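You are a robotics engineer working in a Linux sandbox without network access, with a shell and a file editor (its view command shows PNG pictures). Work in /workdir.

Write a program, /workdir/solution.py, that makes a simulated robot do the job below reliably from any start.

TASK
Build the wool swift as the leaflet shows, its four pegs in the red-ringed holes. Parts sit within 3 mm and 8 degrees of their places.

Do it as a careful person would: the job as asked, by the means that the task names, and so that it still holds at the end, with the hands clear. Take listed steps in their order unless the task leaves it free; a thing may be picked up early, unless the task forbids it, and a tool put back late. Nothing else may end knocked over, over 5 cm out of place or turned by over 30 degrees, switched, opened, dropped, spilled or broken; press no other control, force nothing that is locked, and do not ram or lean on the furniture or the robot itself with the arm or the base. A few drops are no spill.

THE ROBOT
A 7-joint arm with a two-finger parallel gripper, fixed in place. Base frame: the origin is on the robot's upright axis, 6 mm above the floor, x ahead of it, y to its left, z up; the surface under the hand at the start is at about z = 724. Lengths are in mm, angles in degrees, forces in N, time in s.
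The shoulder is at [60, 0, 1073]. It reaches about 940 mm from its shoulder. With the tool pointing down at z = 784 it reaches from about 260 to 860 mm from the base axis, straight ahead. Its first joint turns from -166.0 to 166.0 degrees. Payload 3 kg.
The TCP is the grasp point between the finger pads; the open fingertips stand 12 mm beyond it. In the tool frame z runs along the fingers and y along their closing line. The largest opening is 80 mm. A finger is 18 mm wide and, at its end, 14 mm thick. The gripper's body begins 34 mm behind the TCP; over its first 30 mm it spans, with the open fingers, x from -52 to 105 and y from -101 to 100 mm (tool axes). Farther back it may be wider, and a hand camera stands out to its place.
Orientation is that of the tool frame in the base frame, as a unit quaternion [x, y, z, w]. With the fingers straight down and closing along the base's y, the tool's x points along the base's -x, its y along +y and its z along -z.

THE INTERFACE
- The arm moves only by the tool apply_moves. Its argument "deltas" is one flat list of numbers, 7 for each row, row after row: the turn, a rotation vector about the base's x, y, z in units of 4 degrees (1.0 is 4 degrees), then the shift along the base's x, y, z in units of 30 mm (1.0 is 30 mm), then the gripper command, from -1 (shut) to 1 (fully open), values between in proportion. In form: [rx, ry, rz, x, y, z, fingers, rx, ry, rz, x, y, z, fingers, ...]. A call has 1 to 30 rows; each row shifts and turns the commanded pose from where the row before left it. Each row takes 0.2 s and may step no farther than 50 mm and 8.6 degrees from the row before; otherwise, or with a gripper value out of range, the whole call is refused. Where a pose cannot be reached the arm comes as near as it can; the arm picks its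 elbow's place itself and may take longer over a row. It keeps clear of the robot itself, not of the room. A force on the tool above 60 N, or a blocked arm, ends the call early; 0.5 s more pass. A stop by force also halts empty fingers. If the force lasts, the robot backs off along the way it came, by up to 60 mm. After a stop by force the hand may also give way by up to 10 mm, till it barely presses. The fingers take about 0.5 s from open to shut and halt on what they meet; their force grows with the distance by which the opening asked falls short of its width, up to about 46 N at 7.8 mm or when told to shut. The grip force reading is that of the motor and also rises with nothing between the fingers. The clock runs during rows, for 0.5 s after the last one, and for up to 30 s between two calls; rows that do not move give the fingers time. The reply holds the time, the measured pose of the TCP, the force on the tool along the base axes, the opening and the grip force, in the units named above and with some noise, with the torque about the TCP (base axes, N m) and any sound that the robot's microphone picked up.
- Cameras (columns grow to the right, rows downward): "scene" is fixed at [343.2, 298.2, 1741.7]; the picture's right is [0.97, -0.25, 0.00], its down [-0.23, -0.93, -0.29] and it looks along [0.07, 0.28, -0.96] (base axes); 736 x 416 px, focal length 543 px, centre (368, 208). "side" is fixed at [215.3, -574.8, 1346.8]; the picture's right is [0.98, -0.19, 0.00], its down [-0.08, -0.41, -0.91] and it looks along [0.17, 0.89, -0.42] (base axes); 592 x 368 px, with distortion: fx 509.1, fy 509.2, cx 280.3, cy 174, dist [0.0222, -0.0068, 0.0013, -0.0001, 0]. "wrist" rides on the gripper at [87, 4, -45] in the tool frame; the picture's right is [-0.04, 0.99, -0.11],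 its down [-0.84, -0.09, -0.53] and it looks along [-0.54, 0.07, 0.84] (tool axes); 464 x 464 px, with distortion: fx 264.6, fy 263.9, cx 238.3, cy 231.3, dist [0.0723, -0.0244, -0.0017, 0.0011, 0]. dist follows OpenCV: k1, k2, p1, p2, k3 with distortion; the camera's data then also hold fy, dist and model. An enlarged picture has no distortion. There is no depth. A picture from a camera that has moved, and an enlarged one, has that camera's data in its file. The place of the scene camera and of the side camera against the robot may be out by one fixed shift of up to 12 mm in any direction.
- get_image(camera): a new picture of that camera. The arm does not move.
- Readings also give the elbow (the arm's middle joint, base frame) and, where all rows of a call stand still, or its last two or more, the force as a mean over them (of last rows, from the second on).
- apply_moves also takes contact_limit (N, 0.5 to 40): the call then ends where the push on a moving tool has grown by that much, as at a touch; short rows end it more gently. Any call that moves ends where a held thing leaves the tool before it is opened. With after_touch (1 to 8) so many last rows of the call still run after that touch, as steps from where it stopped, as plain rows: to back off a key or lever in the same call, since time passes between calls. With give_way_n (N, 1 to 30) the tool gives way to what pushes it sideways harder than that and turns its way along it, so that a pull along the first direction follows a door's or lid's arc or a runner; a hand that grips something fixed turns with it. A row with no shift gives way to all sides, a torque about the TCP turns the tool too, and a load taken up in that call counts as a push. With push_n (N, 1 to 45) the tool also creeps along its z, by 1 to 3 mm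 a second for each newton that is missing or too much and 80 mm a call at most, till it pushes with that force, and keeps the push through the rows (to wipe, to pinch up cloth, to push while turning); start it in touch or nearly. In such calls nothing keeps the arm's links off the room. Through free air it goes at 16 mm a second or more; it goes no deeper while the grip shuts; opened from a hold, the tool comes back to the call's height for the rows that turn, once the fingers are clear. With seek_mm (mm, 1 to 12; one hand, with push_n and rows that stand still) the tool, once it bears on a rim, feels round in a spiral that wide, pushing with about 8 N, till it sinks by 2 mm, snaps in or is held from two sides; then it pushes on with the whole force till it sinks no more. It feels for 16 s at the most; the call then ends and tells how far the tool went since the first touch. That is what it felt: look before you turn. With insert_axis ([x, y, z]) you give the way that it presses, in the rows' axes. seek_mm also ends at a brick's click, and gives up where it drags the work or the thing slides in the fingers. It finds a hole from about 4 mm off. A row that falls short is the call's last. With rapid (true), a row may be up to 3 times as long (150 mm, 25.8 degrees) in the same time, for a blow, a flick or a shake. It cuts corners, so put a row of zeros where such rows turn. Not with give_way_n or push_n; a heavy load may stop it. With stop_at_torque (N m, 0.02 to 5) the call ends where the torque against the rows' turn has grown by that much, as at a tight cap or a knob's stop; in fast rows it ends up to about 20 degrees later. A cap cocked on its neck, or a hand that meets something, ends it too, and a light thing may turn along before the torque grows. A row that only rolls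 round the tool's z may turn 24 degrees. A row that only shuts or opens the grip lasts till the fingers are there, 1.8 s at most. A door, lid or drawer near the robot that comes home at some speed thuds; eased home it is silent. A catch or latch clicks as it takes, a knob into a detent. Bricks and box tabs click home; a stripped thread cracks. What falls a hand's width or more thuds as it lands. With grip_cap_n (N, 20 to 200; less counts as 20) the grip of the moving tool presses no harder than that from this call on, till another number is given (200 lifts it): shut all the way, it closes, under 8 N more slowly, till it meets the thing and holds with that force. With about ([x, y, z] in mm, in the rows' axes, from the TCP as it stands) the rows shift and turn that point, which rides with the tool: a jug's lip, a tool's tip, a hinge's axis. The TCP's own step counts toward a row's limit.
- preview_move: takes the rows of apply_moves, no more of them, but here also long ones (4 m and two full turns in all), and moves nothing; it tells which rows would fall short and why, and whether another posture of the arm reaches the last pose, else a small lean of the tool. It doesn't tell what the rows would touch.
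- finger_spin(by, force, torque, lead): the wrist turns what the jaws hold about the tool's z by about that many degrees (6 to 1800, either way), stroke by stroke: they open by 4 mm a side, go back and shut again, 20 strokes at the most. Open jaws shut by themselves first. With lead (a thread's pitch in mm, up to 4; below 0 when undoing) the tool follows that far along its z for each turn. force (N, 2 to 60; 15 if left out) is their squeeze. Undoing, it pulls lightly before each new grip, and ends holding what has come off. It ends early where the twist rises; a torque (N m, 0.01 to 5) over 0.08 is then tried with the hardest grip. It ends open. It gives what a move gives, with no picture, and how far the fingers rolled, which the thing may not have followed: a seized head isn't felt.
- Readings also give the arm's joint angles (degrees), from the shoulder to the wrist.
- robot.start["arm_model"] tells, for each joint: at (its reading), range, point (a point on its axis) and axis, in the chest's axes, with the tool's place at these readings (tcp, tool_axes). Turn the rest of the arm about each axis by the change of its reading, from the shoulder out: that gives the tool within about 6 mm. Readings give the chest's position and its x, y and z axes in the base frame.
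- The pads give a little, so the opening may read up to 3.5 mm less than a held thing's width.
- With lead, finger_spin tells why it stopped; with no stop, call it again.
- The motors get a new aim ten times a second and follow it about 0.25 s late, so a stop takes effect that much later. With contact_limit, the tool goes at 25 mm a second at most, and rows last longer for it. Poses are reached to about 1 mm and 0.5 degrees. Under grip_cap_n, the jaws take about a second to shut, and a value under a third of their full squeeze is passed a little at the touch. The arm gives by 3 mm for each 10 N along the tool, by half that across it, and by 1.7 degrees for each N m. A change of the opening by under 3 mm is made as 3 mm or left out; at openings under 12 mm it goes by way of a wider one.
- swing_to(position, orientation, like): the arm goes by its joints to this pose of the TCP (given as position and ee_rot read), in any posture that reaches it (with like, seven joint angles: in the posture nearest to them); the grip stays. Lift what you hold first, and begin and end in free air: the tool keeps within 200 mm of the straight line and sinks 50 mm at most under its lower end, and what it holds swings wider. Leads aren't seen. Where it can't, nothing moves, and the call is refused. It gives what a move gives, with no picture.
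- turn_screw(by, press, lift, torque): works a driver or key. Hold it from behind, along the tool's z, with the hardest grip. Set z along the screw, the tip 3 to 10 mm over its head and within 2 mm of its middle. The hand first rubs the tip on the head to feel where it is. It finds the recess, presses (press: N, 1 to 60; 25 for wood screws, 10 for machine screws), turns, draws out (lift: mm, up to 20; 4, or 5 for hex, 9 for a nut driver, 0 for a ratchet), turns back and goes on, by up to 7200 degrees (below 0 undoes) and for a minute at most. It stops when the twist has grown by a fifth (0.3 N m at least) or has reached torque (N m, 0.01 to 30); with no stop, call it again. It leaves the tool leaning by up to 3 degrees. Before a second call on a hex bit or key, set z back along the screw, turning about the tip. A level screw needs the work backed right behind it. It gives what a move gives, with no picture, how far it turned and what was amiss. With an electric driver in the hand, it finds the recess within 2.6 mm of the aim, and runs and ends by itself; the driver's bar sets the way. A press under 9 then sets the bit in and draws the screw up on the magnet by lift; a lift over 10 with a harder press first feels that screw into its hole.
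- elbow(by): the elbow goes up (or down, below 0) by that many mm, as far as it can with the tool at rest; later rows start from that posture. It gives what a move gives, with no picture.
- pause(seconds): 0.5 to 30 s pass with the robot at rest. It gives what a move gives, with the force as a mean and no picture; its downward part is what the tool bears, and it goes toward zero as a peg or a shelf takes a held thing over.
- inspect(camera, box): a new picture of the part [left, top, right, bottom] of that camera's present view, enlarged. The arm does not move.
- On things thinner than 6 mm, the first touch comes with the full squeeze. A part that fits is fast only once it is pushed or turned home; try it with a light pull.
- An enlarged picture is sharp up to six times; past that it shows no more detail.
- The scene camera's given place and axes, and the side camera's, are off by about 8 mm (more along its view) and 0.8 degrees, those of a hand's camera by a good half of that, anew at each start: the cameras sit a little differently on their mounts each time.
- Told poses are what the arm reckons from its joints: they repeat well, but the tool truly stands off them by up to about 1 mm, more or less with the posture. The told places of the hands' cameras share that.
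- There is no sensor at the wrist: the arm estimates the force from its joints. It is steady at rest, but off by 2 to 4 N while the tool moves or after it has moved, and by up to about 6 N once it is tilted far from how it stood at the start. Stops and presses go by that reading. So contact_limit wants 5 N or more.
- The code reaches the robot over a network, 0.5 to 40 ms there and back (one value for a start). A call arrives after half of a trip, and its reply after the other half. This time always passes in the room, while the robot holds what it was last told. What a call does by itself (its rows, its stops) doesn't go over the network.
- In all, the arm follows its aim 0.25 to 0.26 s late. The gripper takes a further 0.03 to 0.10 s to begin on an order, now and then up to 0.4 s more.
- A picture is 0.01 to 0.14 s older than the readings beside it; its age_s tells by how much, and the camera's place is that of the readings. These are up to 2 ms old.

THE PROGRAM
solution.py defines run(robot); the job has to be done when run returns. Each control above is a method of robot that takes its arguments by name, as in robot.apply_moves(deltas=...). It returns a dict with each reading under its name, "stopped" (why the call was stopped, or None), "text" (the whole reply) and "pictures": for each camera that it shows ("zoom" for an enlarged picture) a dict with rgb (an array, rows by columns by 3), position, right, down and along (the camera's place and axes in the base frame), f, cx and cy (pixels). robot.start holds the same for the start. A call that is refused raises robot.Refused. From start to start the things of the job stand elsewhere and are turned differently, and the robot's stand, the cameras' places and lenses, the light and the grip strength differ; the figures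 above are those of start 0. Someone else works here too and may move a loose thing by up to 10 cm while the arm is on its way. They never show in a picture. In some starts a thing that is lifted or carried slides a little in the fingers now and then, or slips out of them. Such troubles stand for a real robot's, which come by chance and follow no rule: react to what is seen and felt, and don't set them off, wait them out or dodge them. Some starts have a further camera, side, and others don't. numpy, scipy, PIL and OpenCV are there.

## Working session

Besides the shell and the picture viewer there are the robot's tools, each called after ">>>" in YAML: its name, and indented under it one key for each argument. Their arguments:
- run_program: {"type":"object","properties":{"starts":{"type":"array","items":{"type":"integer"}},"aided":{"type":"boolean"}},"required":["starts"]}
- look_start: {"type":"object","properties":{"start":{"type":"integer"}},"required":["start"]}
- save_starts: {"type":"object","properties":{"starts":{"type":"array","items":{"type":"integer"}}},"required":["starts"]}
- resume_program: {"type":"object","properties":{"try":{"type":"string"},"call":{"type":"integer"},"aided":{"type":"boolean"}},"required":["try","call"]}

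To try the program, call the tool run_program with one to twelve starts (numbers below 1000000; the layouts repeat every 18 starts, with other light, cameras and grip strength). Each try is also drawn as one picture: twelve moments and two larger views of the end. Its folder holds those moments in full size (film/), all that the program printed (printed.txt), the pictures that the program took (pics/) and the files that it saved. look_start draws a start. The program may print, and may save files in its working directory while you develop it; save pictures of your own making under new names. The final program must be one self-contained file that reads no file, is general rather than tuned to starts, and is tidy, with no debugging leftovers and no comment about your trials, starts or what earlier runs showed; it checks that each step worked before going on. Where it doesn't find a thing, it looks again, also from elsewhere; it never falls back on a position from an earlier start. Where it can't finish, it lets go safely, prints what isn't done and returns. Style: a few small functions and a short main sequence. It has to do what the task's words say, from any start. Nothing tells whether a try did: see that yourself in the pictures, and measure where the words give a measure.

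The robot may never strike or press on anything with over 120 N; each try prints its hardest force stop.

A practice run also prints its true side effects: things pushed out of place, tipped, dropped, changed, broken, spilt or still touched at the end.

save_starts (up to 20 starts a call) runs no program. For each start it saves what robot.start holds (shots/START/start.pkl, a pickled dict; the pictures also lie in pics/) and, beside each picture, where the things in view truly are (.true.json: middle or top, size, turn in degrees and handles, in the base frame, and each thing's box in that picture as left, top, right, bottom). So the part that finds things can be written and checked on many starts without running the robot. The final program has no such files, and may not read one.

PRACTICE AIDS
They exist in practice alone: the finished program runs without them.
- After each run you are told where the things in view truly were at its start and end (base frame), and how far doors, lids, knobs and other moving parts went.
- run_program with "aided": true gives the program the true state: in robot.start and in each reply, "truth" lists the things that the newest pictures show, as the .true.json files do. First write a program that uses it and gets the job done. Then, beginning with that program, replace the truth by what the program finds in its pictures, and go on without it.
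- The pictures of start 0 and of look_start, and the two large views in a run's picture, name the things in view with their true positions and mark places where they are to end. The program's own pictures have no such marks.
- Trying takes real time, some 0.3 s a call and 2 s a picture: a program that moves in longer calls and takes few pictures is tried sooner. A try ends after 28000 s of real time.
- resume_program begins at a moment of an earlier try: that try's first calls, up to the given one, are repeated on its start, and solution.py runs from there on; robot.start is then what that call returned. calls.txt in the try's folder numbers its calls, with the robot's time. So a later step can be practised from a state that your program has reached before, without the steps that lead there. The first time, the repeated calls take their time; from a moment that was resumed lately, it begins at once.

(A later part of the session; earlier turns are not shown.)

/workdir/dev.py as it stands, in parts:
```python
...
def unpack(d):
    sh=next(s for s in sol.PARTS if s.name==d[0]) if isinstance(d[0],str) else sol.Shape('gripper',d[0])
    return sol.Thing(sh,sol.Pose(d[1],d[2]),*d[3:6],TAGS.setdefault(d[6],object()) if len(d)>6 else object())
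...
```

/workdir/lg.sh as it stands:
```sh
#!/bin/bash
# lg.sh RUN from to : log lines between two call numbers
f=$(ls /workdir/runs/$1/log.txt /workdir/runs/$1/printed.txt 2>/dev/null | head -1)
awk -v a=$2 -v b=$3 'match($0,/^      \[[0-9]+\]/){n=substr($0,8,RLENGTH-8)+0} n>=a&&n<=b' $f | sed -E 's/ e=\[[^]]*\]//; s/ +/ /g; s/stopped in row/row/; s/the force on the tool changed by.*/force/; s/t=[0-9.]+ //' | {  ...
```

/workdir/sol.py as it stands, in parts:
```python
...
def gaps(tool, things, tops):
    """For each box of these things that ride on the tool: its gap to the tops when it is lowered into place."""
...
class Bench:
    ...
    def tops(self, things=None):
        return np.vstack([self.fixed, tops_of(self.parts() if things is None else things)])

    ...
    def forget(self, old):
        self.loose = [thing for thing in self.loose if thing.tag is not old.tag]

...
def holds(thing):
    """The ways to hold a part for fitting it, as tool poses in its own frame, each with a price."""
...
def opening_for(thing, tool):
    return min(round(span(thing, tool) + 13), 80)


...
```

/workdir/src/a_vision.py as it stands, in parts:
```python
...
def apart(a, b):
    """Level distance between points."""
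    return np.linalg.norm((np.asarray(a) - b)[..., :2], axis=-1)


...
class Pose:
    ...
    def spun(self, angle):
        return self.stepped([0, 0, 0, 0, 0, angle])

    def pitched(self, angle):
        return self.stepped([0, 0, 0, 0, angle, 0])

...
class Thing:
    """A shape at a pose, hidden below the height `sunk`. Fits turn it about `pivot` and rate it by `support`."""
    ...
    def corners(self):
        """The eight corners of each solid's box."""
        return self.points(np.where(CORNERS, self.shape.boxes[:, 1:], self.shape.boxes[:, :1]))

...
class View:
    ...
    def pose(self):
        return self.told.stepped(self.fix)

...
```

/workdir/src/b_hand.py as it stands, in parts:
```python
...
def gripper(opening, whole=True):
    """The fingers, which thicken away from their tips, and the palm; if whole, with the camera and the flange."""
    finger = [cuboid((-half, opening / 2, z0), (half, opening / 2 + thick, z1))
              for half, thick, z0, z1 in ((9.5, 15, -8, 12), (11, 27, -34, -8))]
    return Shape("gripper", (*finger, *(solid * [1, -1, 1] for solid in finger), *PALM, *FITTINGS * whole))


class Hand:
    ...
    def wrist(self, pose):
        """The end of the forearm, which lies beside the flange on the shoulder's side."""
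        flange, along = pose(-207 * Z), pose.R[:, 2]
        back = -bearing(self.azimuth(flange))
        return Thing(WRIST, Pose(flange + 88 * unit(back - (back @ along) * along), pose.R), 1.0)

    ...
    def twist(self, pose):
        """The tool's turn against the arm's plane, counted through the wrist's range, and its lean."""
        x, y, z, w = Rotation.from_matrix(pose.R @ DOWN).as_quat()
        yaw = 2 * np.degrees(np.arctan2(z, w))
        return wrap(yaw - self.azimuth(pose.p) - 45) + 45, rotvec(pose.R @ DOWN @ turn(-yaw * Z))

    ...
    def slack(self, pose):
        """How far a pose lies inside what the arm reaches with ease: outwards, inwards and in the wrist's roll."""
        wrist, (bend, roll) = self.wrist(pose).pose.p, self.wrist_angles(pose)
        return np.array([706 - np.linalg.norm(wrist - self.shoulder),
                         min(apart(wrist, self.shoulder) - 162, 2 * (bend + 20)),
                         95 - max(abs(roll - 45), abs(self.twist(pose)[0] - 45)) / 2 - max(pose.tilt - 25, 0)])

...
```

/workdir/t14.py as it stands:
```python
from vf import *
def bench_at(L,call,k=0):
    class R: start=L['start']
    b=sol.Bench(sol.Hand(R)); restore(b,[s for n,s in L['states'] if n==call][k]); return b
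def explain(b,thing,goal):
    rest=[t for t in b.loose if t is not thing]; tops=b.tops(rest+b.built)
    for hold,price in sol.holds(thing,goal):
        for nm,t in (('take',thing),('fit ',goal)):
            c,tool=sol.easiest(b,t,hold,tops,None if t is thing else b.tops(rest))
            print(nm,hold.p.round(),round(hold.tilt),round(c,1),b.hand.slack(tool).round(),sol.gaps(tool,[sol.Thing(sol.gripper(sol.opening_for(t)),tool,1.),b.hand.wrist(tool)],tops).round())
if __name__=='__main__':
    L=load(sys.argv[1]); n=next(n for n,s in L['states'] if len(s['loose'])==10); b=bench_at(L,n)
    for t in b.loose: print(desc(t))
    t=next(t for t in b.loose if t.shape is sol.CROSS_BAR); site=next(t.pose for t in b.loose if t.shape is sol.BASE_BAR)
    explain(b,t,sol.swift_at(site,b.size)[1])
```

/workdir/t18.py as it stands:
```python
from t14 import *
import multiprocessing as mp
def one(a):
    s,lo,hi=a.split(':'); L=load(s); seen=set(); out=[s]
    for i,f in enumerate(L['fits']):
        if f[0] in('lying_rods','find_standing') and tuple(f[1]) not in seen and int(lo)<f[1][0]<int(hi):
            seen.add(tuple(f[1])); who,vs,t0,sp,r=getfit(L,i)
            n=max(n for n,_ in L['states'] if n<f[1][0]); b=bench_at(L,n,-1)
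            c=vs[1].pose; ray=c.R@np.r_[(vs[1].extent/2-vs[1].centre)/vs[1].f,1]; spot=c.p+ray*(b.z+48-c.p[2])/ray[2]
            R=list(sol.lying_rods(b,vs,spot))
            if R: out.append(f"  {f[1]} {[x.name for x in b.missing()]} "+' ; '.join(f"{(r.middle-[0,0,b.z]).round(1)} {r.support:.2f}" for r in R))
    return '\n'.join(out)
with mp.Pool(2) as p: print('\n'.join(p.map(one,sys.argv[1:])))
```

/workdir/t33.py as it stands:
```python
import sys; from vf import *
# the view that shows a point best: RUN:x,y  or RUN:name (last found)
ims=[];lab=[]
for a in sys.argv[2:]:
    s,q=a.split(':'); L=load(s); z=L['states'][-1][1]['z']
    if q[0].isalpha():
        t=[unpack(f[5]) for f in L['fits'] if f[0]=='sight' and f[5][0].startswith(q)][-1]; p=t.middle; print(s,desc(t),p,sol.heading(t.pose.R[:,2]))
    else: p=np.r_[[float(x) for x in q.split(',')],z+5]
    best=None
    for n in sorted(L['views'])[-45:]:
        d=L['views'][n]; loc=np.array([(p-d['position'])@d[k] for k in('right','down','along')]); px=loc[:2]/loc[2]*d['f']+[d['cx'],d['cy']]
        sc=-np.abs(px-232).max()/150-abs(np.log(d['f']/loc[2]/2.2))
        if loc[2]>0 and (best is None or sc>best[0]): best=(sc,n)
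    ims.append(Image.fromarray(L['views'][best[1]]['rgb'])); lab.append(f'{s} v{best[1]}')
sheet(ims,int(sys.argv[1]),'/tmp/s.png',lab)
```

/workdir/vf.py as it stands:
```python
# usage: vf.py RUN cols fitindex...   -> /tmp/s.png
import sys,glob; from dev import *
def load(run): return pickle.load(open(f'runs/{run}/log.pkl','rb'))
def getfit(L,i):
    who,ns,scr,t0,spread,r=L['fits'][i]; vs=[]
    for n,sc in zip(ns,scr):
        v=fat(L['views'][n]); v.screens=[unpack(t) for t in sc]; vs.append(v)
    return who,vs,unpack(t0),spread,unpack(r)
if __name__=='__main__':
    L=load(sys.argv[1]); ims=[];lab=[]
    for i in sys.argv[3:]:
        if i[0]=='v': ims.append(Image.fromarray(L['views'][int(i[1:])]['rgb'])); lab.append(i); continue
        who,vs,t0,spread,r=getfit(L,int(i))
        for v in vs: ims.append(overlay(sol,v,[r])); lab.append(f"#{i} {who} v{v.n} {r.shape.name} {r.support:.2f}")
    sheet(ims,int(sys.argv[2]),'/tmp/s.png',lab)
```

>>> run_program:
  starts: [52,53,54,55,56,57,58,59,60,61,62,63]

```text
start 52: the program ran to its end; ended at 1527 s after 915 calls; force stops 0; side effects: none; picture: runs/046_start52/film.png
truly, at the start (base frame, mm): 
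truly, at the end (base frame, mm): swift base bar middle [502.0, 479.0, 748.0], turned 10.0 degrees; swift cross bar middle [502.0, 479.0, 748.0], turned -80.0 degrees; steel spindle middle [502.0, 479.0, 776.0], turned 20.0 degrees; swift spacer disc middle [502.0, 479.0, 768.0], turned 94.0 degrees; swift arm middle [511.0, 431.0, 776.0], turned -163.0 degrees; swift arm middle [225.0, 710.0, 747.0], turned -167.0 degrees; swift peg middle [710.0, 300.0, 798.0], turned -48.0 degrees; swift peg middle [746.0, 260.0, 798.0], turned -48.0 degrees; swift peg middle [752.0, 338.0, 798.0], turned -48.0 degrees; swift peg middle [787.0, 298.0, 798.0], turned -48.0 degrees
built 4 misfit 0.8 off [] | 134:spindle slipped | 249:fingers missed spindle | 606:lower arm slipped | 634:not found: lower arm | 661:not found: lower arm | 688:not found: lower arm | 729:not found: lower arm | 756:not found: lower arm | 782:not found: lower arm | 903:lower arm did not go in

start 53: the program ran to its end; ended at 1338 s after 826 calls; force stops 0; side effects: none; picture: runs/046_start53/film.png
truly, at the start (base frame, mm): 
truly, at the end (base frame, mm): swift base bar middle [503.0, 308.0, 746.0], turned 107.0 degrees; swift cross bar middle [504.0, 308.0, 746.0], turned -163.0 degrees; steel spindle middle [504.0, 308.0, 775.0], turned -40.0 degrees; swift spacer disc middle [504.0, 308.0, 767.0], turned 179.0 degrees; swift arm middle [504.0, 309.0, 787.0], turned 107.0 degrees; swift arm middle [504.0, 308.0, 787.0], turned 17.0 degrees; swift peg middle [362.0, 265.0, 837.0], turned 45.0 degrees; swift peg middle [645.0, 352.0, 837.0], turned -15.0 degrees; swift peg middle [547.0, 168.0, 837.0], turned -53.0 degrees; swift peg middle [460.0, 451.0, 837.0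], turned -75.0 degrees
built 10 misfit 1.0 off [1.1] | 85:cross bar slipped | 117:cross bar slipped | 175:spindle slipped | 267:arm did not get to [543. 321. 752.] (stopped in row 5: force | 637:lower arm slipped

start 54: the program ran to its end; ended at 1098 s after 681 calls; force stops 0; side effects: none; picture: runs/046_start54/film.png
truly, at the start (base frame, mm): swift base bar middle [377.0, 530.0, 734.0], turned 121.0 degrees; swift cross bar middle [354.0, 363.0, 734.0], turned 135.0 degrees; steel spindle middle [632.0, 271.0, 762.0], turned -40.0 degrees; swift spacer disc middle [553.0, 228.0, 734.0], turned -149.0 degrees; swift arm middle [284.0, 745.0, 733.0], turned 49.0 degrees; swift arm middle [188.0, 817.0, 733.0], turned 56.0 degrees; swift peg middle [663.0, 369.0, 782.0], turned -44.0 degrees; swift peg middle [700.0, 333.0, 782.0], turned -44.0 degrees; swift peg middle [700.0, 408.0, 782.0], turned -44.0 degrees; swift peg middle [737.0, 372.0, 782.0], turned -44.0 degrees
truly, at the end (base frame, mm): swift base bar middle [377.0, 530.0, 734.0], turned 122.0 degrees; swift cross bar middle [377.0, 530.0, 734.0], turned 32.0 degrees; steel spindle middle [377.0, 530.0, 761.0], turned -136.0 degrees; swift spacer disc middle [378.0, 531.0, 754.0], turned -74.0 degrees; swift arm middle [378.0, 531.0, 772.0], turned 121.0 degrees; swift arm middle [377.0, 530.0, 772.0], turned -149.0 degrees; swift peg middle [496.0, 601.0, 819.0], turned -13.0 degrees; swift peg middle [259.0, 460.0, 819.0], turned -87.0 degrees; swift peg middle [306.0, 649.0, 819.0], turned 59.0 degrees; swift peg middle [449.0, 413.0, 819.0], turned -28.0 degrees
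built 10 misfit 0.8 off [0.6] | 74:cross bar slipped | 127:spindle slipped | 224:spindle slipped | 311:there is no room to take and fit spindle | 404:spacer disc slipped | 465:lower arm slipped | 521:upper arm slipped

start 55: the program ran to its end; ended at 644 s after 416 calls; force stops 0; side effects: none; picture: runs/046_start55/film.png
truly, at the start (base frame, mm): 
truly, at the end (base frame, mm): swift base bar middle [351.0, 508.0, 739.0], turned -52.0 degrees; swift cross bar middle [352.0, 508.0, 739.0], turned -142.0 degrees; steel spindle middle [351.0, 508.0, 766.0], turned -19.0 degrees; swift spacer disc middle [351.0, 508.0, 759.0], turned -40.0 degrees; swift arm middle [351.0, 508.0, 777.0], turned 128.0 degrees; swift arm middle [350.0, 508.0, 777.0], turned -142.0 degrees; swift peg middle [459.0, 592.0, 824.0], turned -9.0 degrees; swift peg middle [242.0, 423.0, 824.0], turned -85.0 degrees; swift peg middle [436.0, 399.0, 824.0], turned -33.0 degrees; swift peg middle [265.0, 616.0, 824.0], turned -48.0 degrees
built 10 misfit 0.8 off [0.5] | 111:spindle slipped

start 56: the program ran to its end; ended at 1414 s after 786 calls; force stops 0; side effects: none; picture: runs/046_start56/film.png
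truly, at the start (base frame, mm): 
truly, at the end (base frame, mm): 
built 2 misfit 0.6 off [] | 132:spindle has shifted in fingers | 136:spindle slipped | 229:fingers missed spindle | 345:fingers missed spindle | 473:fingers missed spindle | 589:fingers missed spindle | 781:arm did not get to [ 739.  159. 1316.] (None)

start 57: the program ran to its end; ended at 908 s after 515 calls; force stops 1, the hardest at 71 N; side effects: none; picture: runs/046_start57/film.png
truly, at the start (base frame, mm): 
truly, at the end (base frame, mm): 
built 3 misfit 0.4 off [] | 108:spindle slipped | 295:spacer disc slipped | 324:there is no room to take and fit spacer disc | 353:there is no room to take and fit spacer disc | 382:there is no room to take and fit spacer disc | 383:arm did not get to [ 445.  297. 1024.] (stopped in row 6: fo | 424:there is no room to take and fit spacer disc | 453:there is no room to take and fit spacer disc | 482:there is no room to take and fit spacer disc | 511:there is no room to take and fit spacer disc

start 58: the program ran to its end; ended at 1318 s after 815 calls; force stops 0; side effects: none; picture: runs/046_start58/film.png
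truly, at the start (base frame, mm): swift base bar middle [306.0, 540.0, 733.0], turned 109.0 degrees; swift cross bar middle [491.0, 625.0, 733.0], turned -67.0 degrees; steel spindle middle [592.0, 242.0, 760.0], turned -46.0 degrees; swift spacer disc middle [569.0, 380.0, 733.0], turned -140.0 degrees; swift arm middle [260.0, 757.0, 732.0], turned 53.0 degrees; swift arm middle [105.0, 786.0, 732.0], turned 42.0 degrees; swift peg middle [635.0, 351.0, 781.0], turned -27.0 degrees; swift peg middle [678.0, 290.0, 781.0], turned -46.0 degrees; swift peg middle [665.0, 380.0, 781.0], turned -54.0 degrees; swift peg middle [717.0, 328.0, 781.0], turned -46.0 degrees
truly, at the end (base frame, mm): swift base bar middle [380.0, 580.0, 733.0], turned 110.0 degrees; swift cross bar middle [380.0, 580.0, 733.0], turned 20.0 degrees; steel spindle middle [381.0, 580.0, 759.0], turned -59.0 degrees; swift spacer disc middle [381.0, 580.0, 752.0], turned -154.0 degrees; swift arm middle [382.0, 580.0, 771.0], turned -70.0 degrees; swift arm middle [382.0, 580.0, 771.0], turned -160.0 degrees; swift peg middle [513.0, 627.0, 818.0], turned -9.0 degrees; swift peg middle [335.0, 711.0, 818.0], turned 4.0 degrees; swift peg middle [428.0, 449.0, 818.0], turned -34.0 degrees; swift peg middle [252.0, 533.0, 818.0], turned -127.0 degrees
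built 10 misfit 2.9 off [1.3] | 132:spindle slipped | 268:spindle does not sit in its place | 275:spindle has shifted in fingers | 344:spacer disc slipped | 414:lower arm slipped | 519:peg slipped | 569:peg is not where it was

start 59: the program ran to its end; ended at 626 s after 410 calls; force stops 0; side effects: none; picture: runs/046_start59/film.png
truly, at the start (base frame, mm): swift base bar middle [799.0, -63.0, 746.0], turned 45.0 degrees; swift cross bar middle [717.0, 365.0, 746.0], turned 171.0 degrees; steel spindle middle [568.0, -340.0, 773.0], turned -95.0 degrees; swift spacer disc middle [729.0, -471.0, 746.0], turned -41.0 degrees; swift arm middle [708.0, 264.0, 745.0], turned 7.0 degrees; swift arm middle [481.0, -273.0, 745.0], turned 82.0 degrees; swift peg middle [666.0, -323.0, 793.0], turned -95.0 degrees; swift peg middle [662.0, -373.0, 793.0], turned -95.0 degrees; swift peg middle [719.0, -327.0, 793.0], turned -95.0 degrees; swift peg middle [715.0, -378.0, 793.0], turned -95.0 degrees
truly, at the end (base frame, mm): swift base bar middle [719.0, -81.0, 746.0], turned -50.0 degrees; swift cross bar middle [719.0, -80.0, 746.0], turned -140.0 degrees; steel spindle middle [720.0, -81.0, 772.0], turned -84.0 degrees; swift spacer disc middle [719.0, -81.0, 765.0], turned -124.0 degrees; swift arm middle [720.0, -81.0, 783.0], turned -51.0 degrees; swift arm middle [720.0, -82.0, 783.0], turned -140.0 degrees; swift peg middle [824.0, 4.0, 829.0], turned -55.0 degrees; swift peg middle [615.0, -168.0, 829.0], turned -160.0 degrees; swift peg middle [806.0, -186.0, 829.0], turned -85.0 degrees; swift peg middle [634.0, 23.0, 829.0], turned -107.0 degrees
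built 10 misfit 1.0 off [1.0] | 109:cross bar slipped | 193:spacer disc slipped

start 60: the program ran to its end; ended at 1148 s after 677 calls; force stops 0; side effects: none; picture: runs/046_start60/film.png
truly, at the start (base frame, mm): 
truly, at the end (base frame, mm): swift base bar middle [402.0, 515.0, 747.0], turned -132.0 degrees; swift cross bar middle [402.0, 515.0, 747.0], turned -42.0 degrees; steel spindle middle [402.0, 515.0, 773.0], turned -9.0 degrees; swift spacer disc middle [402.0, 515.0, 766.0], turned 50.0 degrees; swift arm middle [402.0, 514.0, 785.0], turned -132.0 degrees; swift arm middle [403.0, 514.0, 785.0], turned -42.0 degrees; swift peg middle [299.0, 607.0, 832.0], turned -6.0 degrees; swift peg middle [310.0, 410.0, 832.0], turned -93.0 degrees; swift peg middle [494.0, 617.0, 832.0], turned -18.0 degrees; swift peg middle [506.0, 421.0, 832.0], turned -38.0 degrees
built 10 misfit 0.6 off [1.0] | 82:cross bar slipped | 128:spindle slipped | 165:spindle slipped | 415:peg slipped | 603:peg slipped

start 61: the program ran to its end; ended at 561 s after 388 calls; force stops 0; side effects: none; picture: runs/046_start61/film.png
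truly, at the start (base frame, mm): swift base bar middle [369.0, 482.0, 742.0], turned -145.0 degrees; swift cross bar middle [526.0, 295.0, 742.0], turned 59.0 degrees; steel spindle middle [582.0, 177.0, 768.0], turned -51.0 degrees; swift spacer disc middle [595.0, 36.0, 742.0], turned -72.0 degrees; swift arm middle [304.0, 694.0, 741.0], turned 33.0 degrees; swift arm middle [181.0, 757.0, 741.0], turned 44.0 degrees; swift peg middle [642.0, 257.0, 787.0], turned -51.0 degrees; swift peg middle [673.0, 219.0, 787.0], turned -51.0 degrees; swift peg middle [682.0, 289.0, 787.0], turned -51.0 degrees; swift peg middle [713.0, 252.0, 787.0], turned -51.0 degrees
truly, at the end (base frame, mm): swift base bar middle [370.0, 483.0, 742.0], turned -145.0 degrees; swift cross bar middle [369.0, 483.0, 742.0], turned 125.0 degrees; steel spindle middle [370.0, 483.0, 767.0], turned -21.0 degrees; swift spacer disc middle [370.0, 483.0, 760.0], turned 1.0 degrees; swift arm middle [370.0, 483.0, 778.0], turned 35.0 degrees; swift arm middle [370.0, 483.0, 778.0], turned -56.0 degrees; swift peg middle [444.0, 375.0, 822.0], turned -32.0 degrees; swift peg middle [296.0, 591.0, 822.0], turned -76.0 degrees; swift peg middle [263.0, 409.0, 822.0], turned -45.0 degrees; swift peg middle [478.0, 558.0, 822.0], turned -67.0 degrees
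built 10 misfit 0.9 off [0.7] | 144:spacer disc slipped | 204:lower arm slipped

start 62: the program ran to its end; ended at 963 s after 613 calls; force stops 0; side effects: none; picture: runs/046_start62/film.png
truly, at the start (base frame, mm): 
truly, at the end (base frame, mm): swift base bar middle [240.0, 620.0, 744.0], turned -70.0 degrees; swift cross bar middle [240.0, 620.0, 744.0], turned -160.0 degrees; steel spindle middle [240.0, 620.0, 770.0], turned -114.0 degrees; swift spacer disc middle [239.0, 620.0, 763.0], turned 74.0 degrees; swift arm middle [239.0, 620.0, 782.0], turned 111.0 degrees; swift arm middle [239.0, 620.0, 782.0], turned -159.0 degrees; swift peg middle [288.0, 491.0, 829.0], turned 13.0 degrees; swift peg middle [191.0, 749.0, 829.0], turned 2.0 degrees; swift peg middle [368.0, 668.0, 829.0], turned -21.0 degrees; swift peg middle [109.0, 571.0, 829.0], turned -65.0 degrees
built 10 misfit 0.9 off [0.5] | 150:spindle slipped | 428:lower arm slipped

start 63: the program ran to its end; ended at 695 s after 442 calls; force stops 0; side effects: none; picture: runs/046_start63/film.png
truly, at the start (base frame, mm): 
truly, at the end (base frame, mm): swift base bar middle [658.0, -20.0, 744.0], turned -50.0 degrees; swift cross bar middle [659.0, -20.0, 744.0], turned -140.0 degrees; steel spindle middle [658.0, -20.0, 771.0], turned 51.0 degrees; swift spacer disc middle [658.0, -21.0, 764.0], turned 41.0 degrees; swift arm middle [657.0, -20.0, 783.0], turned -50.0 degrees; swift arm middle [657.0, -20.0, 783.0], turned -140.0 degrees; swift peg middle [762.0, 68.0, 829.0], turned -56.0 degrees; swift peg middle [552.0, -109.0, 829.0], turned -158.0 degrees; swift peg middle [746.0, -125.0, 829.0], turned -86.0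 degrees; swift peg middle [569.0, 85.0, 829.0], turned -116.0 degrees
built 10 misfit 1.0 off [1.3] | 140:spindle slipped
```

```bash
cd /workdir && ./lg.sh 046_start57 376 388 j | grep -v 'narrow_down\|find_standing' | cut -c1-250; ./lg.sh 046_start56 120 350 | grep -v 'narrow_down\|find_standing\|lying_rods' | grep -v 'w=80\|w=79' | grep -v swing | head -70; python3 t33.py 3 046_start52:511,431 046_start56:spindle 046_start57:spacer
```

```text
 [376] apply n=9 p=[823.1, 204.7, 932.5] F=[0.4, 0.3, -0.4] w=80.0 j=[25, 59, -20, 49, 18, 74, -6] 
 [378] apply n=10 p=[816.9, 220.0, 931.8] F=[1.8, -0.1, 0.2] w=80.0 j=[22, 57, -11, 51, 9, 73, -62] 
 [380] apply n=15 p=[846.2, 212.4, 835.2] F=[1.0, 1.5, 1.0] w=80.0 j=[17, 61, -2, 62, -9, 45, -143] 
 [381] apply n=2 p=[846.5, 211.4, 815.6] F=[0.4, 0.1, 0.0] w=80.0 j=[17, 63, -2, 61, -9, 44, -142] 
 fit#171 sight [382] spacer disc p=[846.3 210.37 723.86] yaw=0.0 tilsup=0.99 d=[ 0.29 -0.97 -0.04] [0. 0. 0.]
Setback: there is no room to take and fit the spacer disc
== call 382: step 3 spacer disc
 [383] apply n=25 p=[792.4, 208.2, 845.6] F=[4.3, -1.8, -1.2] w=79.8 j=[22, 48, -7, 85, -2, 34, -118] STOP row 6: the force on the tool passed its limit at 71 N (the ['stops so far: 1, the hardest at 
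Setback: the arm did not get to [ 445. 297. 1024.] (row 6: the force on the tool passed its limit at 71 N (the readings are from after the stop); the commanded pose is now the measured one)
== call 383: step 3 spacer disc
 [384] apply n=7 p=[792.2, 209.6, 1072.7] F=[-0.3, 0.4, -0.7] w=80.0 j=[23, 33, -8, 76, -2, 59, -119] ['stops so far: 1, the hardest at 71 N']
 [385] swing {'position': [792.2, 209.6, 1072.7], 'orientation': [0.9302729305541941, -0.3668681979650342, 0.0, 0.0], 'like': [15.990866271741885, 0, 0, 110, 0, 70, -120.96393351244399]} n=0 p=[792.6,
 [386] apply n=19 p=[444.9, 296.0, 1023.5] F=[0.0, 0.2, -0.6] w=80.0 j=[34, -7, 3, 134, 0, 53, 32] ['stops so far: 1, the hardest at 71 N']
 [388] apply n=12 p=[346.2, 393.1, 1023.8] F=[2.3, 0.1, -0.9] w=80.0 j=[46, -7, 8, 135, 2, 52, -33] ['stops so far: 1, the hardest at 71 N']
 fit#172 find_swift [387, 389] cross bar p=[435.97 384.59 723.9 ] yaw=-108.9 tilsup=0.95 d=[1.27 0.97 0. ] [0. 0. 0.31]
 fit#173 find_swift [387, 389] cross bar p=[447.76 419.67 723.9 ] yaw=-108.8 tilsup=0.78 d=[-1.58 -0.2 0. ] [ 0. 0. -1.31]
 [120] apply n=7 p=[408.3, 617.0, 781.9] F=[0.1, 0.4, -0.6] w=54.1 
 fit#47 refit [123, 125] base bar p=[398.95 560.25 727.42] yaw=170.3 tilsup=1.00 d=[ 0. 0.63 -0.18] [0.01 0. 0.36]
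 fit#48 check_part [123, 125] cross bar p=[399.12 560.02 727.05] yaw=-99.7 tilsup=0.98 d=[ 0.19 0.21 -0.55] [ 0.01 -0.19 -0.01]
 misfit 0.61
== call 125: step 2 spindle
 fit#49 sight [127] spindle p=[573.87 241.29 731.59] yaw=0.0 tilsup=0.75 d=[-0.22 -0.49 -0.01] [0. 0. 0.]
 [128] apply n=2 p=[573.7, 241.8, 846.0] F=[0.2, 1.0, -0.6] w=20.5 
 [129] apply n=2 p=[573.6, 241.2, 821.5] F=[0.1, 1.3, 1.4] w=20.5 
 [130] apply {'contact_limit': 10} n=10 p=[574.2, 241.3, 786.4] F=[-0.4, 0.9, 0.2] w=20.5 
 [131] apply n=2 p=[574.2, 241.3, 786.5] F=[-0.5, 1.0, 0.2] w=7.4 
 [132] apply {'contact_limit': 20} n=7 p=[573.6, 241.5, 816.2] F=[-0.3, 0.0, -2.5] w=6.1 
Setback: the spindle has shifted in the fingers
== call 132: step 2 spindle
 fit#50 fit_ends [133] spindle p=[573.84 241.39 761.65] yaw=44.9 tilsup=0.51 d=[0.21 0.19 0.31] [-0.02 0.01 -0. ]
 fit#51 fit_ends [133] spindle p=[573.71 241.26 761.74] yaw=44.9 tilsup=0.50 d=[0.01 0.19 1.39] [ 0.01 0. -0. ]
 fit#52 fit_ends [133] spindle p=[573.61 241.13 750.46] yaw=44.9 tilsup=0.53 d=[-0.14 0.17 -2.89] [0.01 0.02 0. ]
 fit#53 fit_ends [133] spindle p=[573.85 241.39 749.45] yaw=44.9 tilsup=0.52 d=[0.21 0.19 4.11] [ 0.02 -0.03 -0. ]
 [134] apply n=2 p=[573.8, 241.5, 826.7] F=[-0.3, -0.2, -1.7] w=6.1 
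 [135] apply n=15 p=[465.5, 569.3, 826.2] F=[-0.1, -0.7, -0.4] w=15.0 
DROP spindle [465.5, 569.3, 826.2]
 [136] apply n=2 p=[465.6, 569.2, 826.2] F=[-0.1, -0.8, -0.5] w=0.0 
Setback: the spindle slipped out of the fingers
== call 136: step 2 spindle
 [137] apply n=8 p=[465.9, 569.4, 1078.2] F=[-0.4, 0.8, 0.1] w=0.0 
 fit#128 sight [223] spindle p=[411.15 482.47 750.72] yaw=48.6 tilsup=0.59 d=[-0. -2.88 0.54] [-0.69 0. -0. ]
 [224] apply n=2 p=[414.3, 514.4, 810.2] F=[0.0, 0.4, 0.4] w=21.1 
 [225] apply n=2 p=[416.7, 514.0, 794.7] F=[-0.1, 0.2, -0.5] w=21.1 
 [226] apply {'contact_limit': 10} n=10 p=[416.8, 514.1, 759.6] F=[0.6, -0.5, 0.7] w=21.1 
 [227] apply n=2 p=[416.8, 514.1, 760.1] F=[-1.3, -1.1, 3.0] w=0.0 
 [228] apply n=2 p=[416.8, 514.0, 760.1] F=[-0.6, 0.2, -0.1] w=21.1 
 [229] apply n=6 p=[416.3, 514.0, 799.8] F=[0.0, 1.2, -0.8] w=21.1 
Setback: the fingers missed the spindle
== call 229: step 2 spindle
 [230] apply n=8 p=[416.3, 513.5, 1078.2] F=[0.6, -0.7, -0.9] w=21.1 
 fit#243 sight [339] spindle p=[423.95 549.28 750.73] yaw=-131.4 tilsup=0.57 d=[-0. -6.77 0.75] [-6.15 0. 0. ]
 [340] apply n=2 p=[422.9, 517.3, 810.7] F=[-0.7, 0.1, 0.1] w=21.1 
 [341] apply n=2 p=[419.2, 517.8, 795.2] F=[0.8, 0.8, -0.4] w=21.1 
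 [342] apply {'contact_limit': 10} n=10 p=[419.4, 517.7, 761.3] F=[-0.7, -0.9, 3.0] w=21.3 
 [343] apply n=2 p=[419.5, 517.5, 761.2] F=[-0.3, -1.8, 3.4] w=0.0 
 [344] apply n=2 p=[419.5, 517.5, 761.0] F=[-0.8, -0.6, 2.4] w=21.1 
 [345] apply n=7 p=[418.9, 517.7, 800.2] F=[0.0, -0.3, -0.2] w=21.1 
Setback: the fingers missed the spindle
== call 345: step 2 spindle
 [346] apply n=10 p=[428.3, 475.2, 1026.5] F=[-0.3, 0.3, -1.1] w=21.1 
 [348] apply n=12 p=[310.3, 546.9, 1026.6] F=[1.8, -0.5, -0.3] w=21.1 
 fit#244 find_swift [347, 349] cross bar p=[401.15 564.37 727.6 ] yaw=-98.2 tilsup=0.90 d=[-4.43 1.47 0. ] [0. 0. 1.52]
 fit#245 find_swift [347, 349] cross bar p=[404.94 590.73 727.6 ] yaw=-98.2 tilsup=0.75 d=[ 5.74 -1.27 0. ] [ 0. 0. -0.69]
 [350] apply n=3 p=[311.0, 547.3, 1077.7] F=[0.2, 0.6, 0.0] w=21.1 
046_start56 spindle p=[245.61 711.82 731.34] yaw=-16.4 tilt=90.0 sup=0.32 [276.69 719.11 731.34] 13.19209111780641
046_start57 spacer disc p=[846.35 210.64 723.86] yaw=0.0 tilt=0.0 sup=0.98 [846.35 210.64 733.79] 0.0/workdir/t33.py:12: RuntimeWarning: invalid value encountered in log
  sc=-np.abs(px-232).max()/150-abs(np.log(d['f']/loc[2]/2.2))
```

View /tmp/s.png

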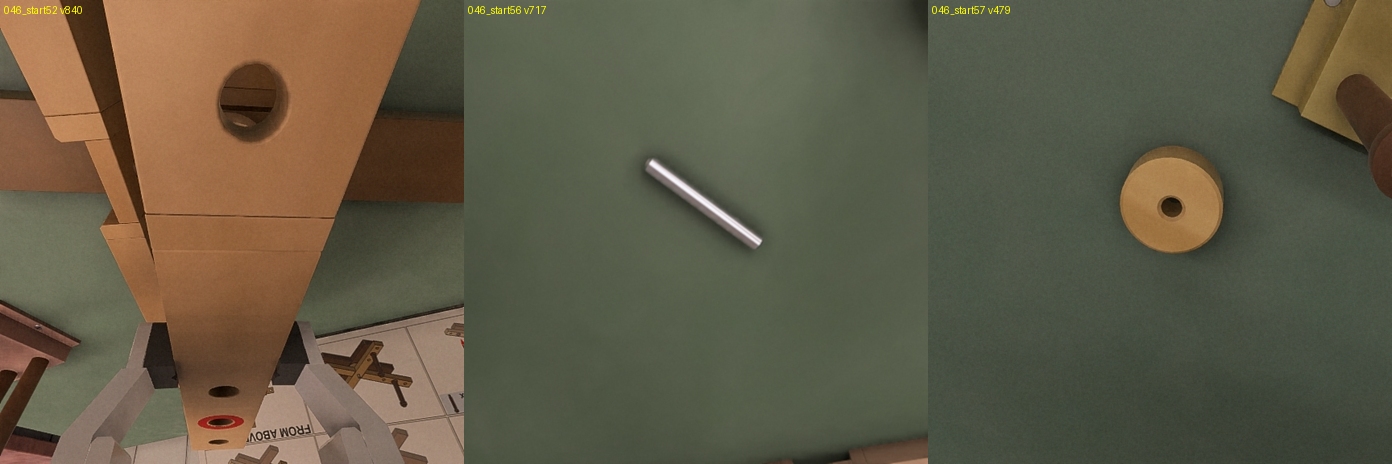

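View /workdir/runs/046_start56/film.png

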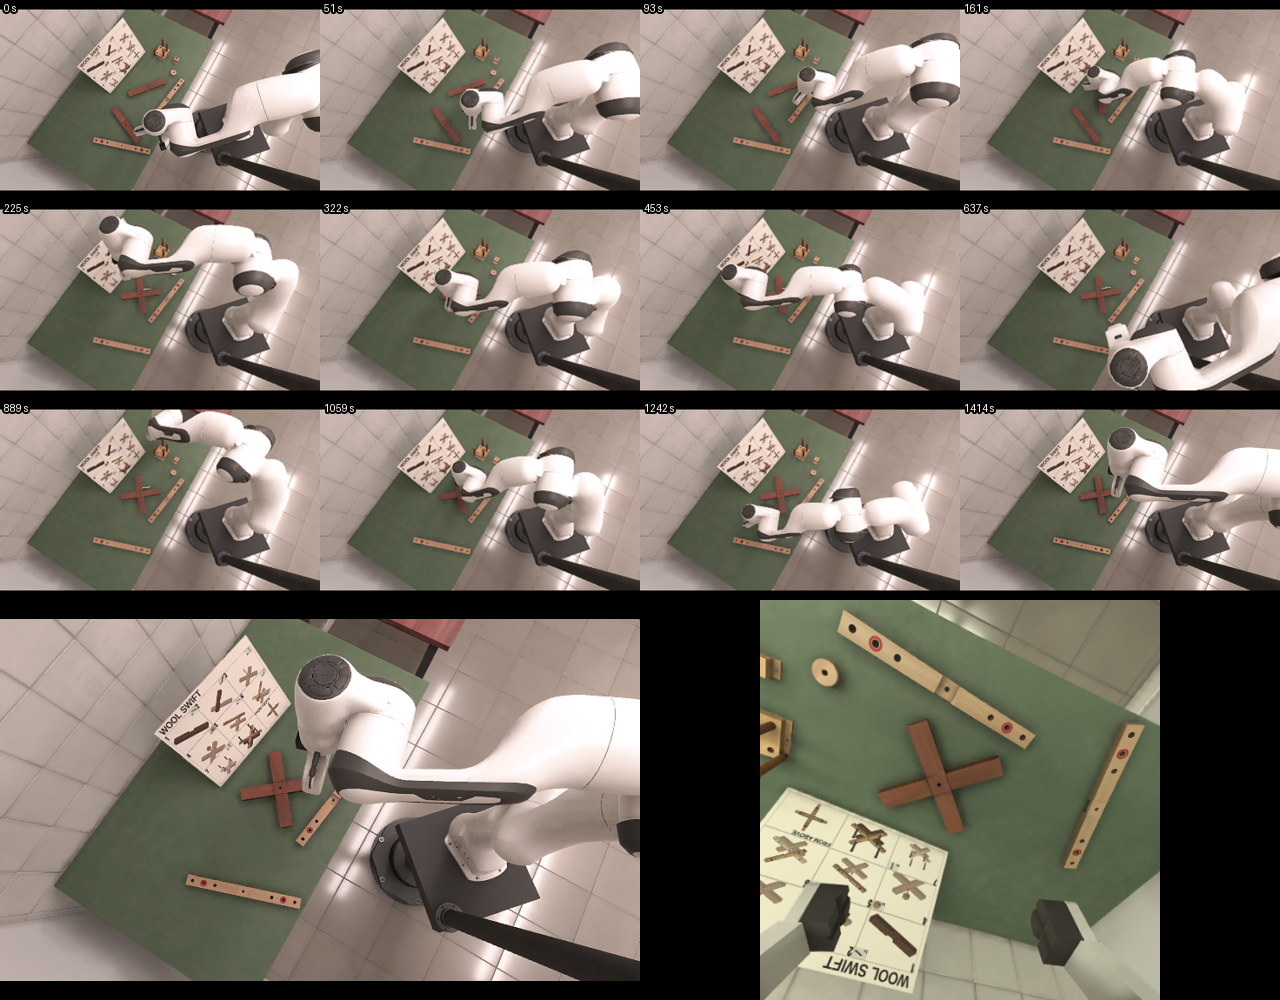

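```bash
cd /workdir && ./lg.sh 046_start56 589 790 | grep -v 'narrow_down\|find_standing\|lying_rods' | grep -v 'w=80\|w=79' | grep -v swing | tail -62; python3 t18.py 046_start56:136:222; cat > t38.py <<'E'
from t14 import *
L=load(sys.argv[1]); name=sys.argv[2]
f=[f for f in L['fits'] if f[0]=='sight' and f[5][0].startswith(name)][-1]; t=unpack(f[5])
n=min(n for n,_ in L['states'] if n>=f[1][0]); b=bench_at(L,n,0); b.forget(t); tops=b.tops(); R=[]
mid=sol.holds(t)[0][0]
for lean in (-30,-15,0,15,30,45):
  for spin in range(0,360,15):
    tool=t.pose.spun(spin)@mid.pitched(lean); body=sol.Thing(sol.gripper(sol.opening_for(t,tool)),tool,1.)
    m=np.r_[b.hand.slack(tool)+5,sol.gaps(tool,[body,b.hand.wrist(tool)],tops),body.corners()[4:,:,2].min()-b.z]; R.append((m.min(),lean,round(b.hand.twist(tool)[0]),m.round()))
for r in sorted(R,key=lambda r:-r[0])[:8]: print(*r)
print(tops[np.argsort(sol.apart(tops,t.pose.p))[:3]], tops[tops[:,2]>b.z+500][np.argsort(sol.apart(tops[tops[:,2]>b.z+500],t.pose.p))[:3]])
E
python3 t38.py 046_start57 spacer; python3 t38.py 036_start41 spacer
```

```text
 [589] apply n=7 p=[431.9, 515.6, 800.6] F=[0.2, 0.0, -2.5] w=21.1 
Setback: the fingers missed the spindle
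== call 589: step 2 spindle
 [590] apply n=8 p=[431.7, 515.4, 1078.0] F=[0.5, -0.4, -0.3] w=21.1 
 fit#556 sight [675] spindle p=[439.44 545.85 731.36] yaw=-111.4 tilsup=0.60 d=[ 0. 4.87 -1.59] [5.22 0. 0. ]
 [676] apply n=2 p=[439.9, 511.7, 790.8] F=[0.6, -0.4, -0.5] w=21.1 
 [677] apply n=2 p=[442.3, 502.3, 776.6] F=[0.7, 0.8, 0.2] w=21.1 
 [678] apply {'contact_limit': 10} n=10 p=[442.4, 502.0, 740.6] F=[0.3, 0.6, 0.1] w=21.1 
 [679] apply n=2 p=[442.4, 501.9, 740.6] F=[0.4, 0.5, 0.1] w=6.5 
 [680] apply {'contact_limit': 20} n=7 p=[442.1, 502.2, 771.0] F=[0.5, -1.3, -1.8] w=6.5 
 [681] apply n=2 p=[442.1, 502.0, 778.2] F=[1.7, 1.0, -0.6] w=6.5 
 [682] apply n=13 p=[268.2, 716.4, 779.1] F=[0.8, -0.2, -0.8] w=6.5 
 [683] apply n=2 p=[268.7, 717.0, 758.5] F=[1.6, -0.6, 0.1] w=6.5 
 [684] apply n=3 p=[268.3, 716.7, 746.8] F=[0.8, 0.0, 0.5] w=6.5 
 [685] apply {'contact_limit': 7} n=5 p=[268.6, 717.4, 740.5] F=[0.5, 1.0, 0.9] w=6.5 
 [686] apply n=2 p=[268.6, 717.5, 740.6] F=[0.6, 0.5, 0.6] w=21.5 
 [687] apply n=7 p=[268.3, 717.3, 780.7] F=[0.4, 0.8, -2.0] w=21.5 
== call 687: step 2 spindle
 [688] apply n=9 p=[268.1, 717.0, 1077.7] F=[0.9, -0.4, -1.5] w=21.5 
 fit#575 sight [719] spindle p=[245.61 711.82 731.34] yaw=-16.4 tilsup=0.32 d=[ 0.01 -2.31 -1.07] [-0.28 0. 0. ]
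 [720] apply n=2 p=[277.4, 720.6, 791.5] F=[0.3, 0.4, 0.1] w=21.5 
 [721] apply n=2 p=[277.0, 719.3, 776.1] F=[1.1, 0.2, -0.8] w=21.5 
 [722] apply {'contact_limit': 10} n=10 p=[276.9, 719.0, 741.0] F=[0.9, 0.3, 0.4] w=21.5 
 [723] apply n=2 p=[276.9, 719.0, 740.9] F=[0.8, 0.2, 0.4] w=6.1 
 [724] apply {'contact_limit': 20} n=7 p=[277.0, 718.8, 771.0] F=[0.9, -0.1, -1.1] w=6.1 
 [725] apply n=3 p=[276.8, 718.6, 818.9] F=[0.0, 0.6, -1.7] w=6.1 
 [726] apply n=30 p=[615.5, 137.0, 819.2] F=[1.1, 0.4, -1.1] w=6.1 
 [727] apply n=5 p=[661.0, 58.9, 818.9] F=[0.7, 0.8, -0.1] w=6.1 
 [728] apply n=4 p=[661.0, 59.6, 759.1] F=[0.0, -0.5, 0.3] w=6.1 
 [729] apply n=3 p=[660.0, 60.2, 747.0] F=[-0.3, 0.0, 1.1] w=6.1 
 [730] apply {'contact_limit': 7} n=5 p=[661.1, 59.9, 740.8] F=[-0.2, 1.7, 1.6] w=6.1 
 [731] apply n=2 p=[659.7, 60.4, 740.9] F=[0.6, 0.9, -0.4] w=6.1 
 [732] apply n=2 p=[659.7, 60.4, 740.9] F=[0.6, 0.9, -0.1] w=21.1 
 [733] apply n=7 p=[659.2, 59.9, 780.4] F=[-0.1, 0.5, -1.7] w=21.1 
== call 733: step 2 spindle
 [734] apply n=9 p=[658.8, 59.8, 1077.5] F=[0.9, -0.1, -1.1] w=21.1 
Setback: the arm did not get to [ 739. 159. 1316.] (None)
Not fitted: spindle, spacer disc, lower arm, upper arm, peg, peg, peg, peg
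END built 2 cpu 277.739365373
046_start56
  [157, 159, 161] ['spindle'] [624.5 352.3   3.8] 0.55
  [163, 165, 167] ['spindle'] [416.8 517.8  23.1] 0.54 ; [416.8 517.8  23.1] 0.53
  [193, 195, 197] ['spindle'] [425.9 507.4   3.7] 0.63 ; [412.5 506.   23.1] 0.81
  [199, 201, 203] ['spindle'] [417.3 501.7   3.8] 0.59 ; [415.  508.7  23.1] 0.63
  [205, 207, 209] ['spindle'] [412.2 497.2   3.8] 0.53 ; [496.1 516.   23.1] 0.52
  [217, 219, 221] ['spindle'] [624.8 352.7   3.8] 0.55
-0.20800573509689002 15 150 [ 13. 125.  48.  26.  24.  40.  40.   6.  13.  40.  40.  -0.  32.  46.]
-0.245495103969688 15 210 [ 13. 125.  12.  40.  40.  40.  40.  10.   6.  40.  40.  -0.  33.  46.]
-0.5214519848890404 -15 -30 [ 13. 125.  57.  40.  40.  26.  24.   6.  40.  23.  -1.  -0.  32.  25.]
-0.786712569201427 15 180 [ 19. 117.  33.  40.  40.  40.  40.  19.  -1.  40.  40.   1.  27.  46.]
-0.8265854845358263 -15 30 [ 13. 125.  92.  40.  40.  40.  40.  10.  40.  14.  -1.  -0.  33.  25.]
-2.6260617951004406 15 165 [ 18. 119.  40.  39.  37.  40.  40.  15.  -3.  40.  40.  -0.  28.  46.]
-2.733357954573421 15 195 [ 18. 119.  22.  40.  40.  40.  40.  17.  -3.  40.  40.  -0.  28.  46.]
-3.1360416515776706 15 225 [  6. 136.   4.  40.  40.  27.  25.  -3.  25.  40.  40.   2.  38.  46.]
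[[788.1 191.8 749.9]
 [788.1 187.8 749.9]
 [796.1 167.8 749.9]] [[1016.1   87.8 1331.9]
 [1008.1   75.8 1331.9]
 [1000.1   63.8 1331.9]]
-7.2752588584774 0 182 [ -7. 176.  31.  32.  30.  10.   9.  -2.  -2.  40.  40.  20.  40.  53.]
-9.502833889125725 0 122 [ -7. 176.  61.  13.  12.  30.  30.   5. -10.  40.  40.  20.  40.  53.]
-9.613710393303677 0 167 [ -7. 176.  39.  28.  28.  17.  15.   5. -10.  40.  40.  20.  40.  53.]
-9.785139039484648 0 137 [ -7. 176.  54.  18.  17.  25.  23.   9. -10.  40.  40.  20.  40.  53.]
-9.821461142146177 0 152 [ -7. 176.  46.  21.  20.  22.  20.   9. -10.  40.  40.  20.  40.  53.]
-11.157577046174794 0 107 [ -7. 176.  69.   3.   4.  39.  39. -11.  -2.  40.  40.  20.  40.  53.]
-11.157577046174794 0 -73 [ -7. 176.  41.  39.  39.   3.   4. -11.  40.   8.  11.  20.  40.  53.]
-11.903760721603362 0 197 [ -7. 176.  24.  40.  40.   2.   4. -12.   8.  40.  40.  20.  40.  53.]
[[ 723.9 -403.8  761.5]
 [ 711.9 -403.8  761.5]
 [ 715.9 -399.8  761.5]] [[ 739.9 -639.8 1343.5]
 [ 727.9 -639.8 1343.5]
 [ 715.9 -639.8 1343.5]]
```

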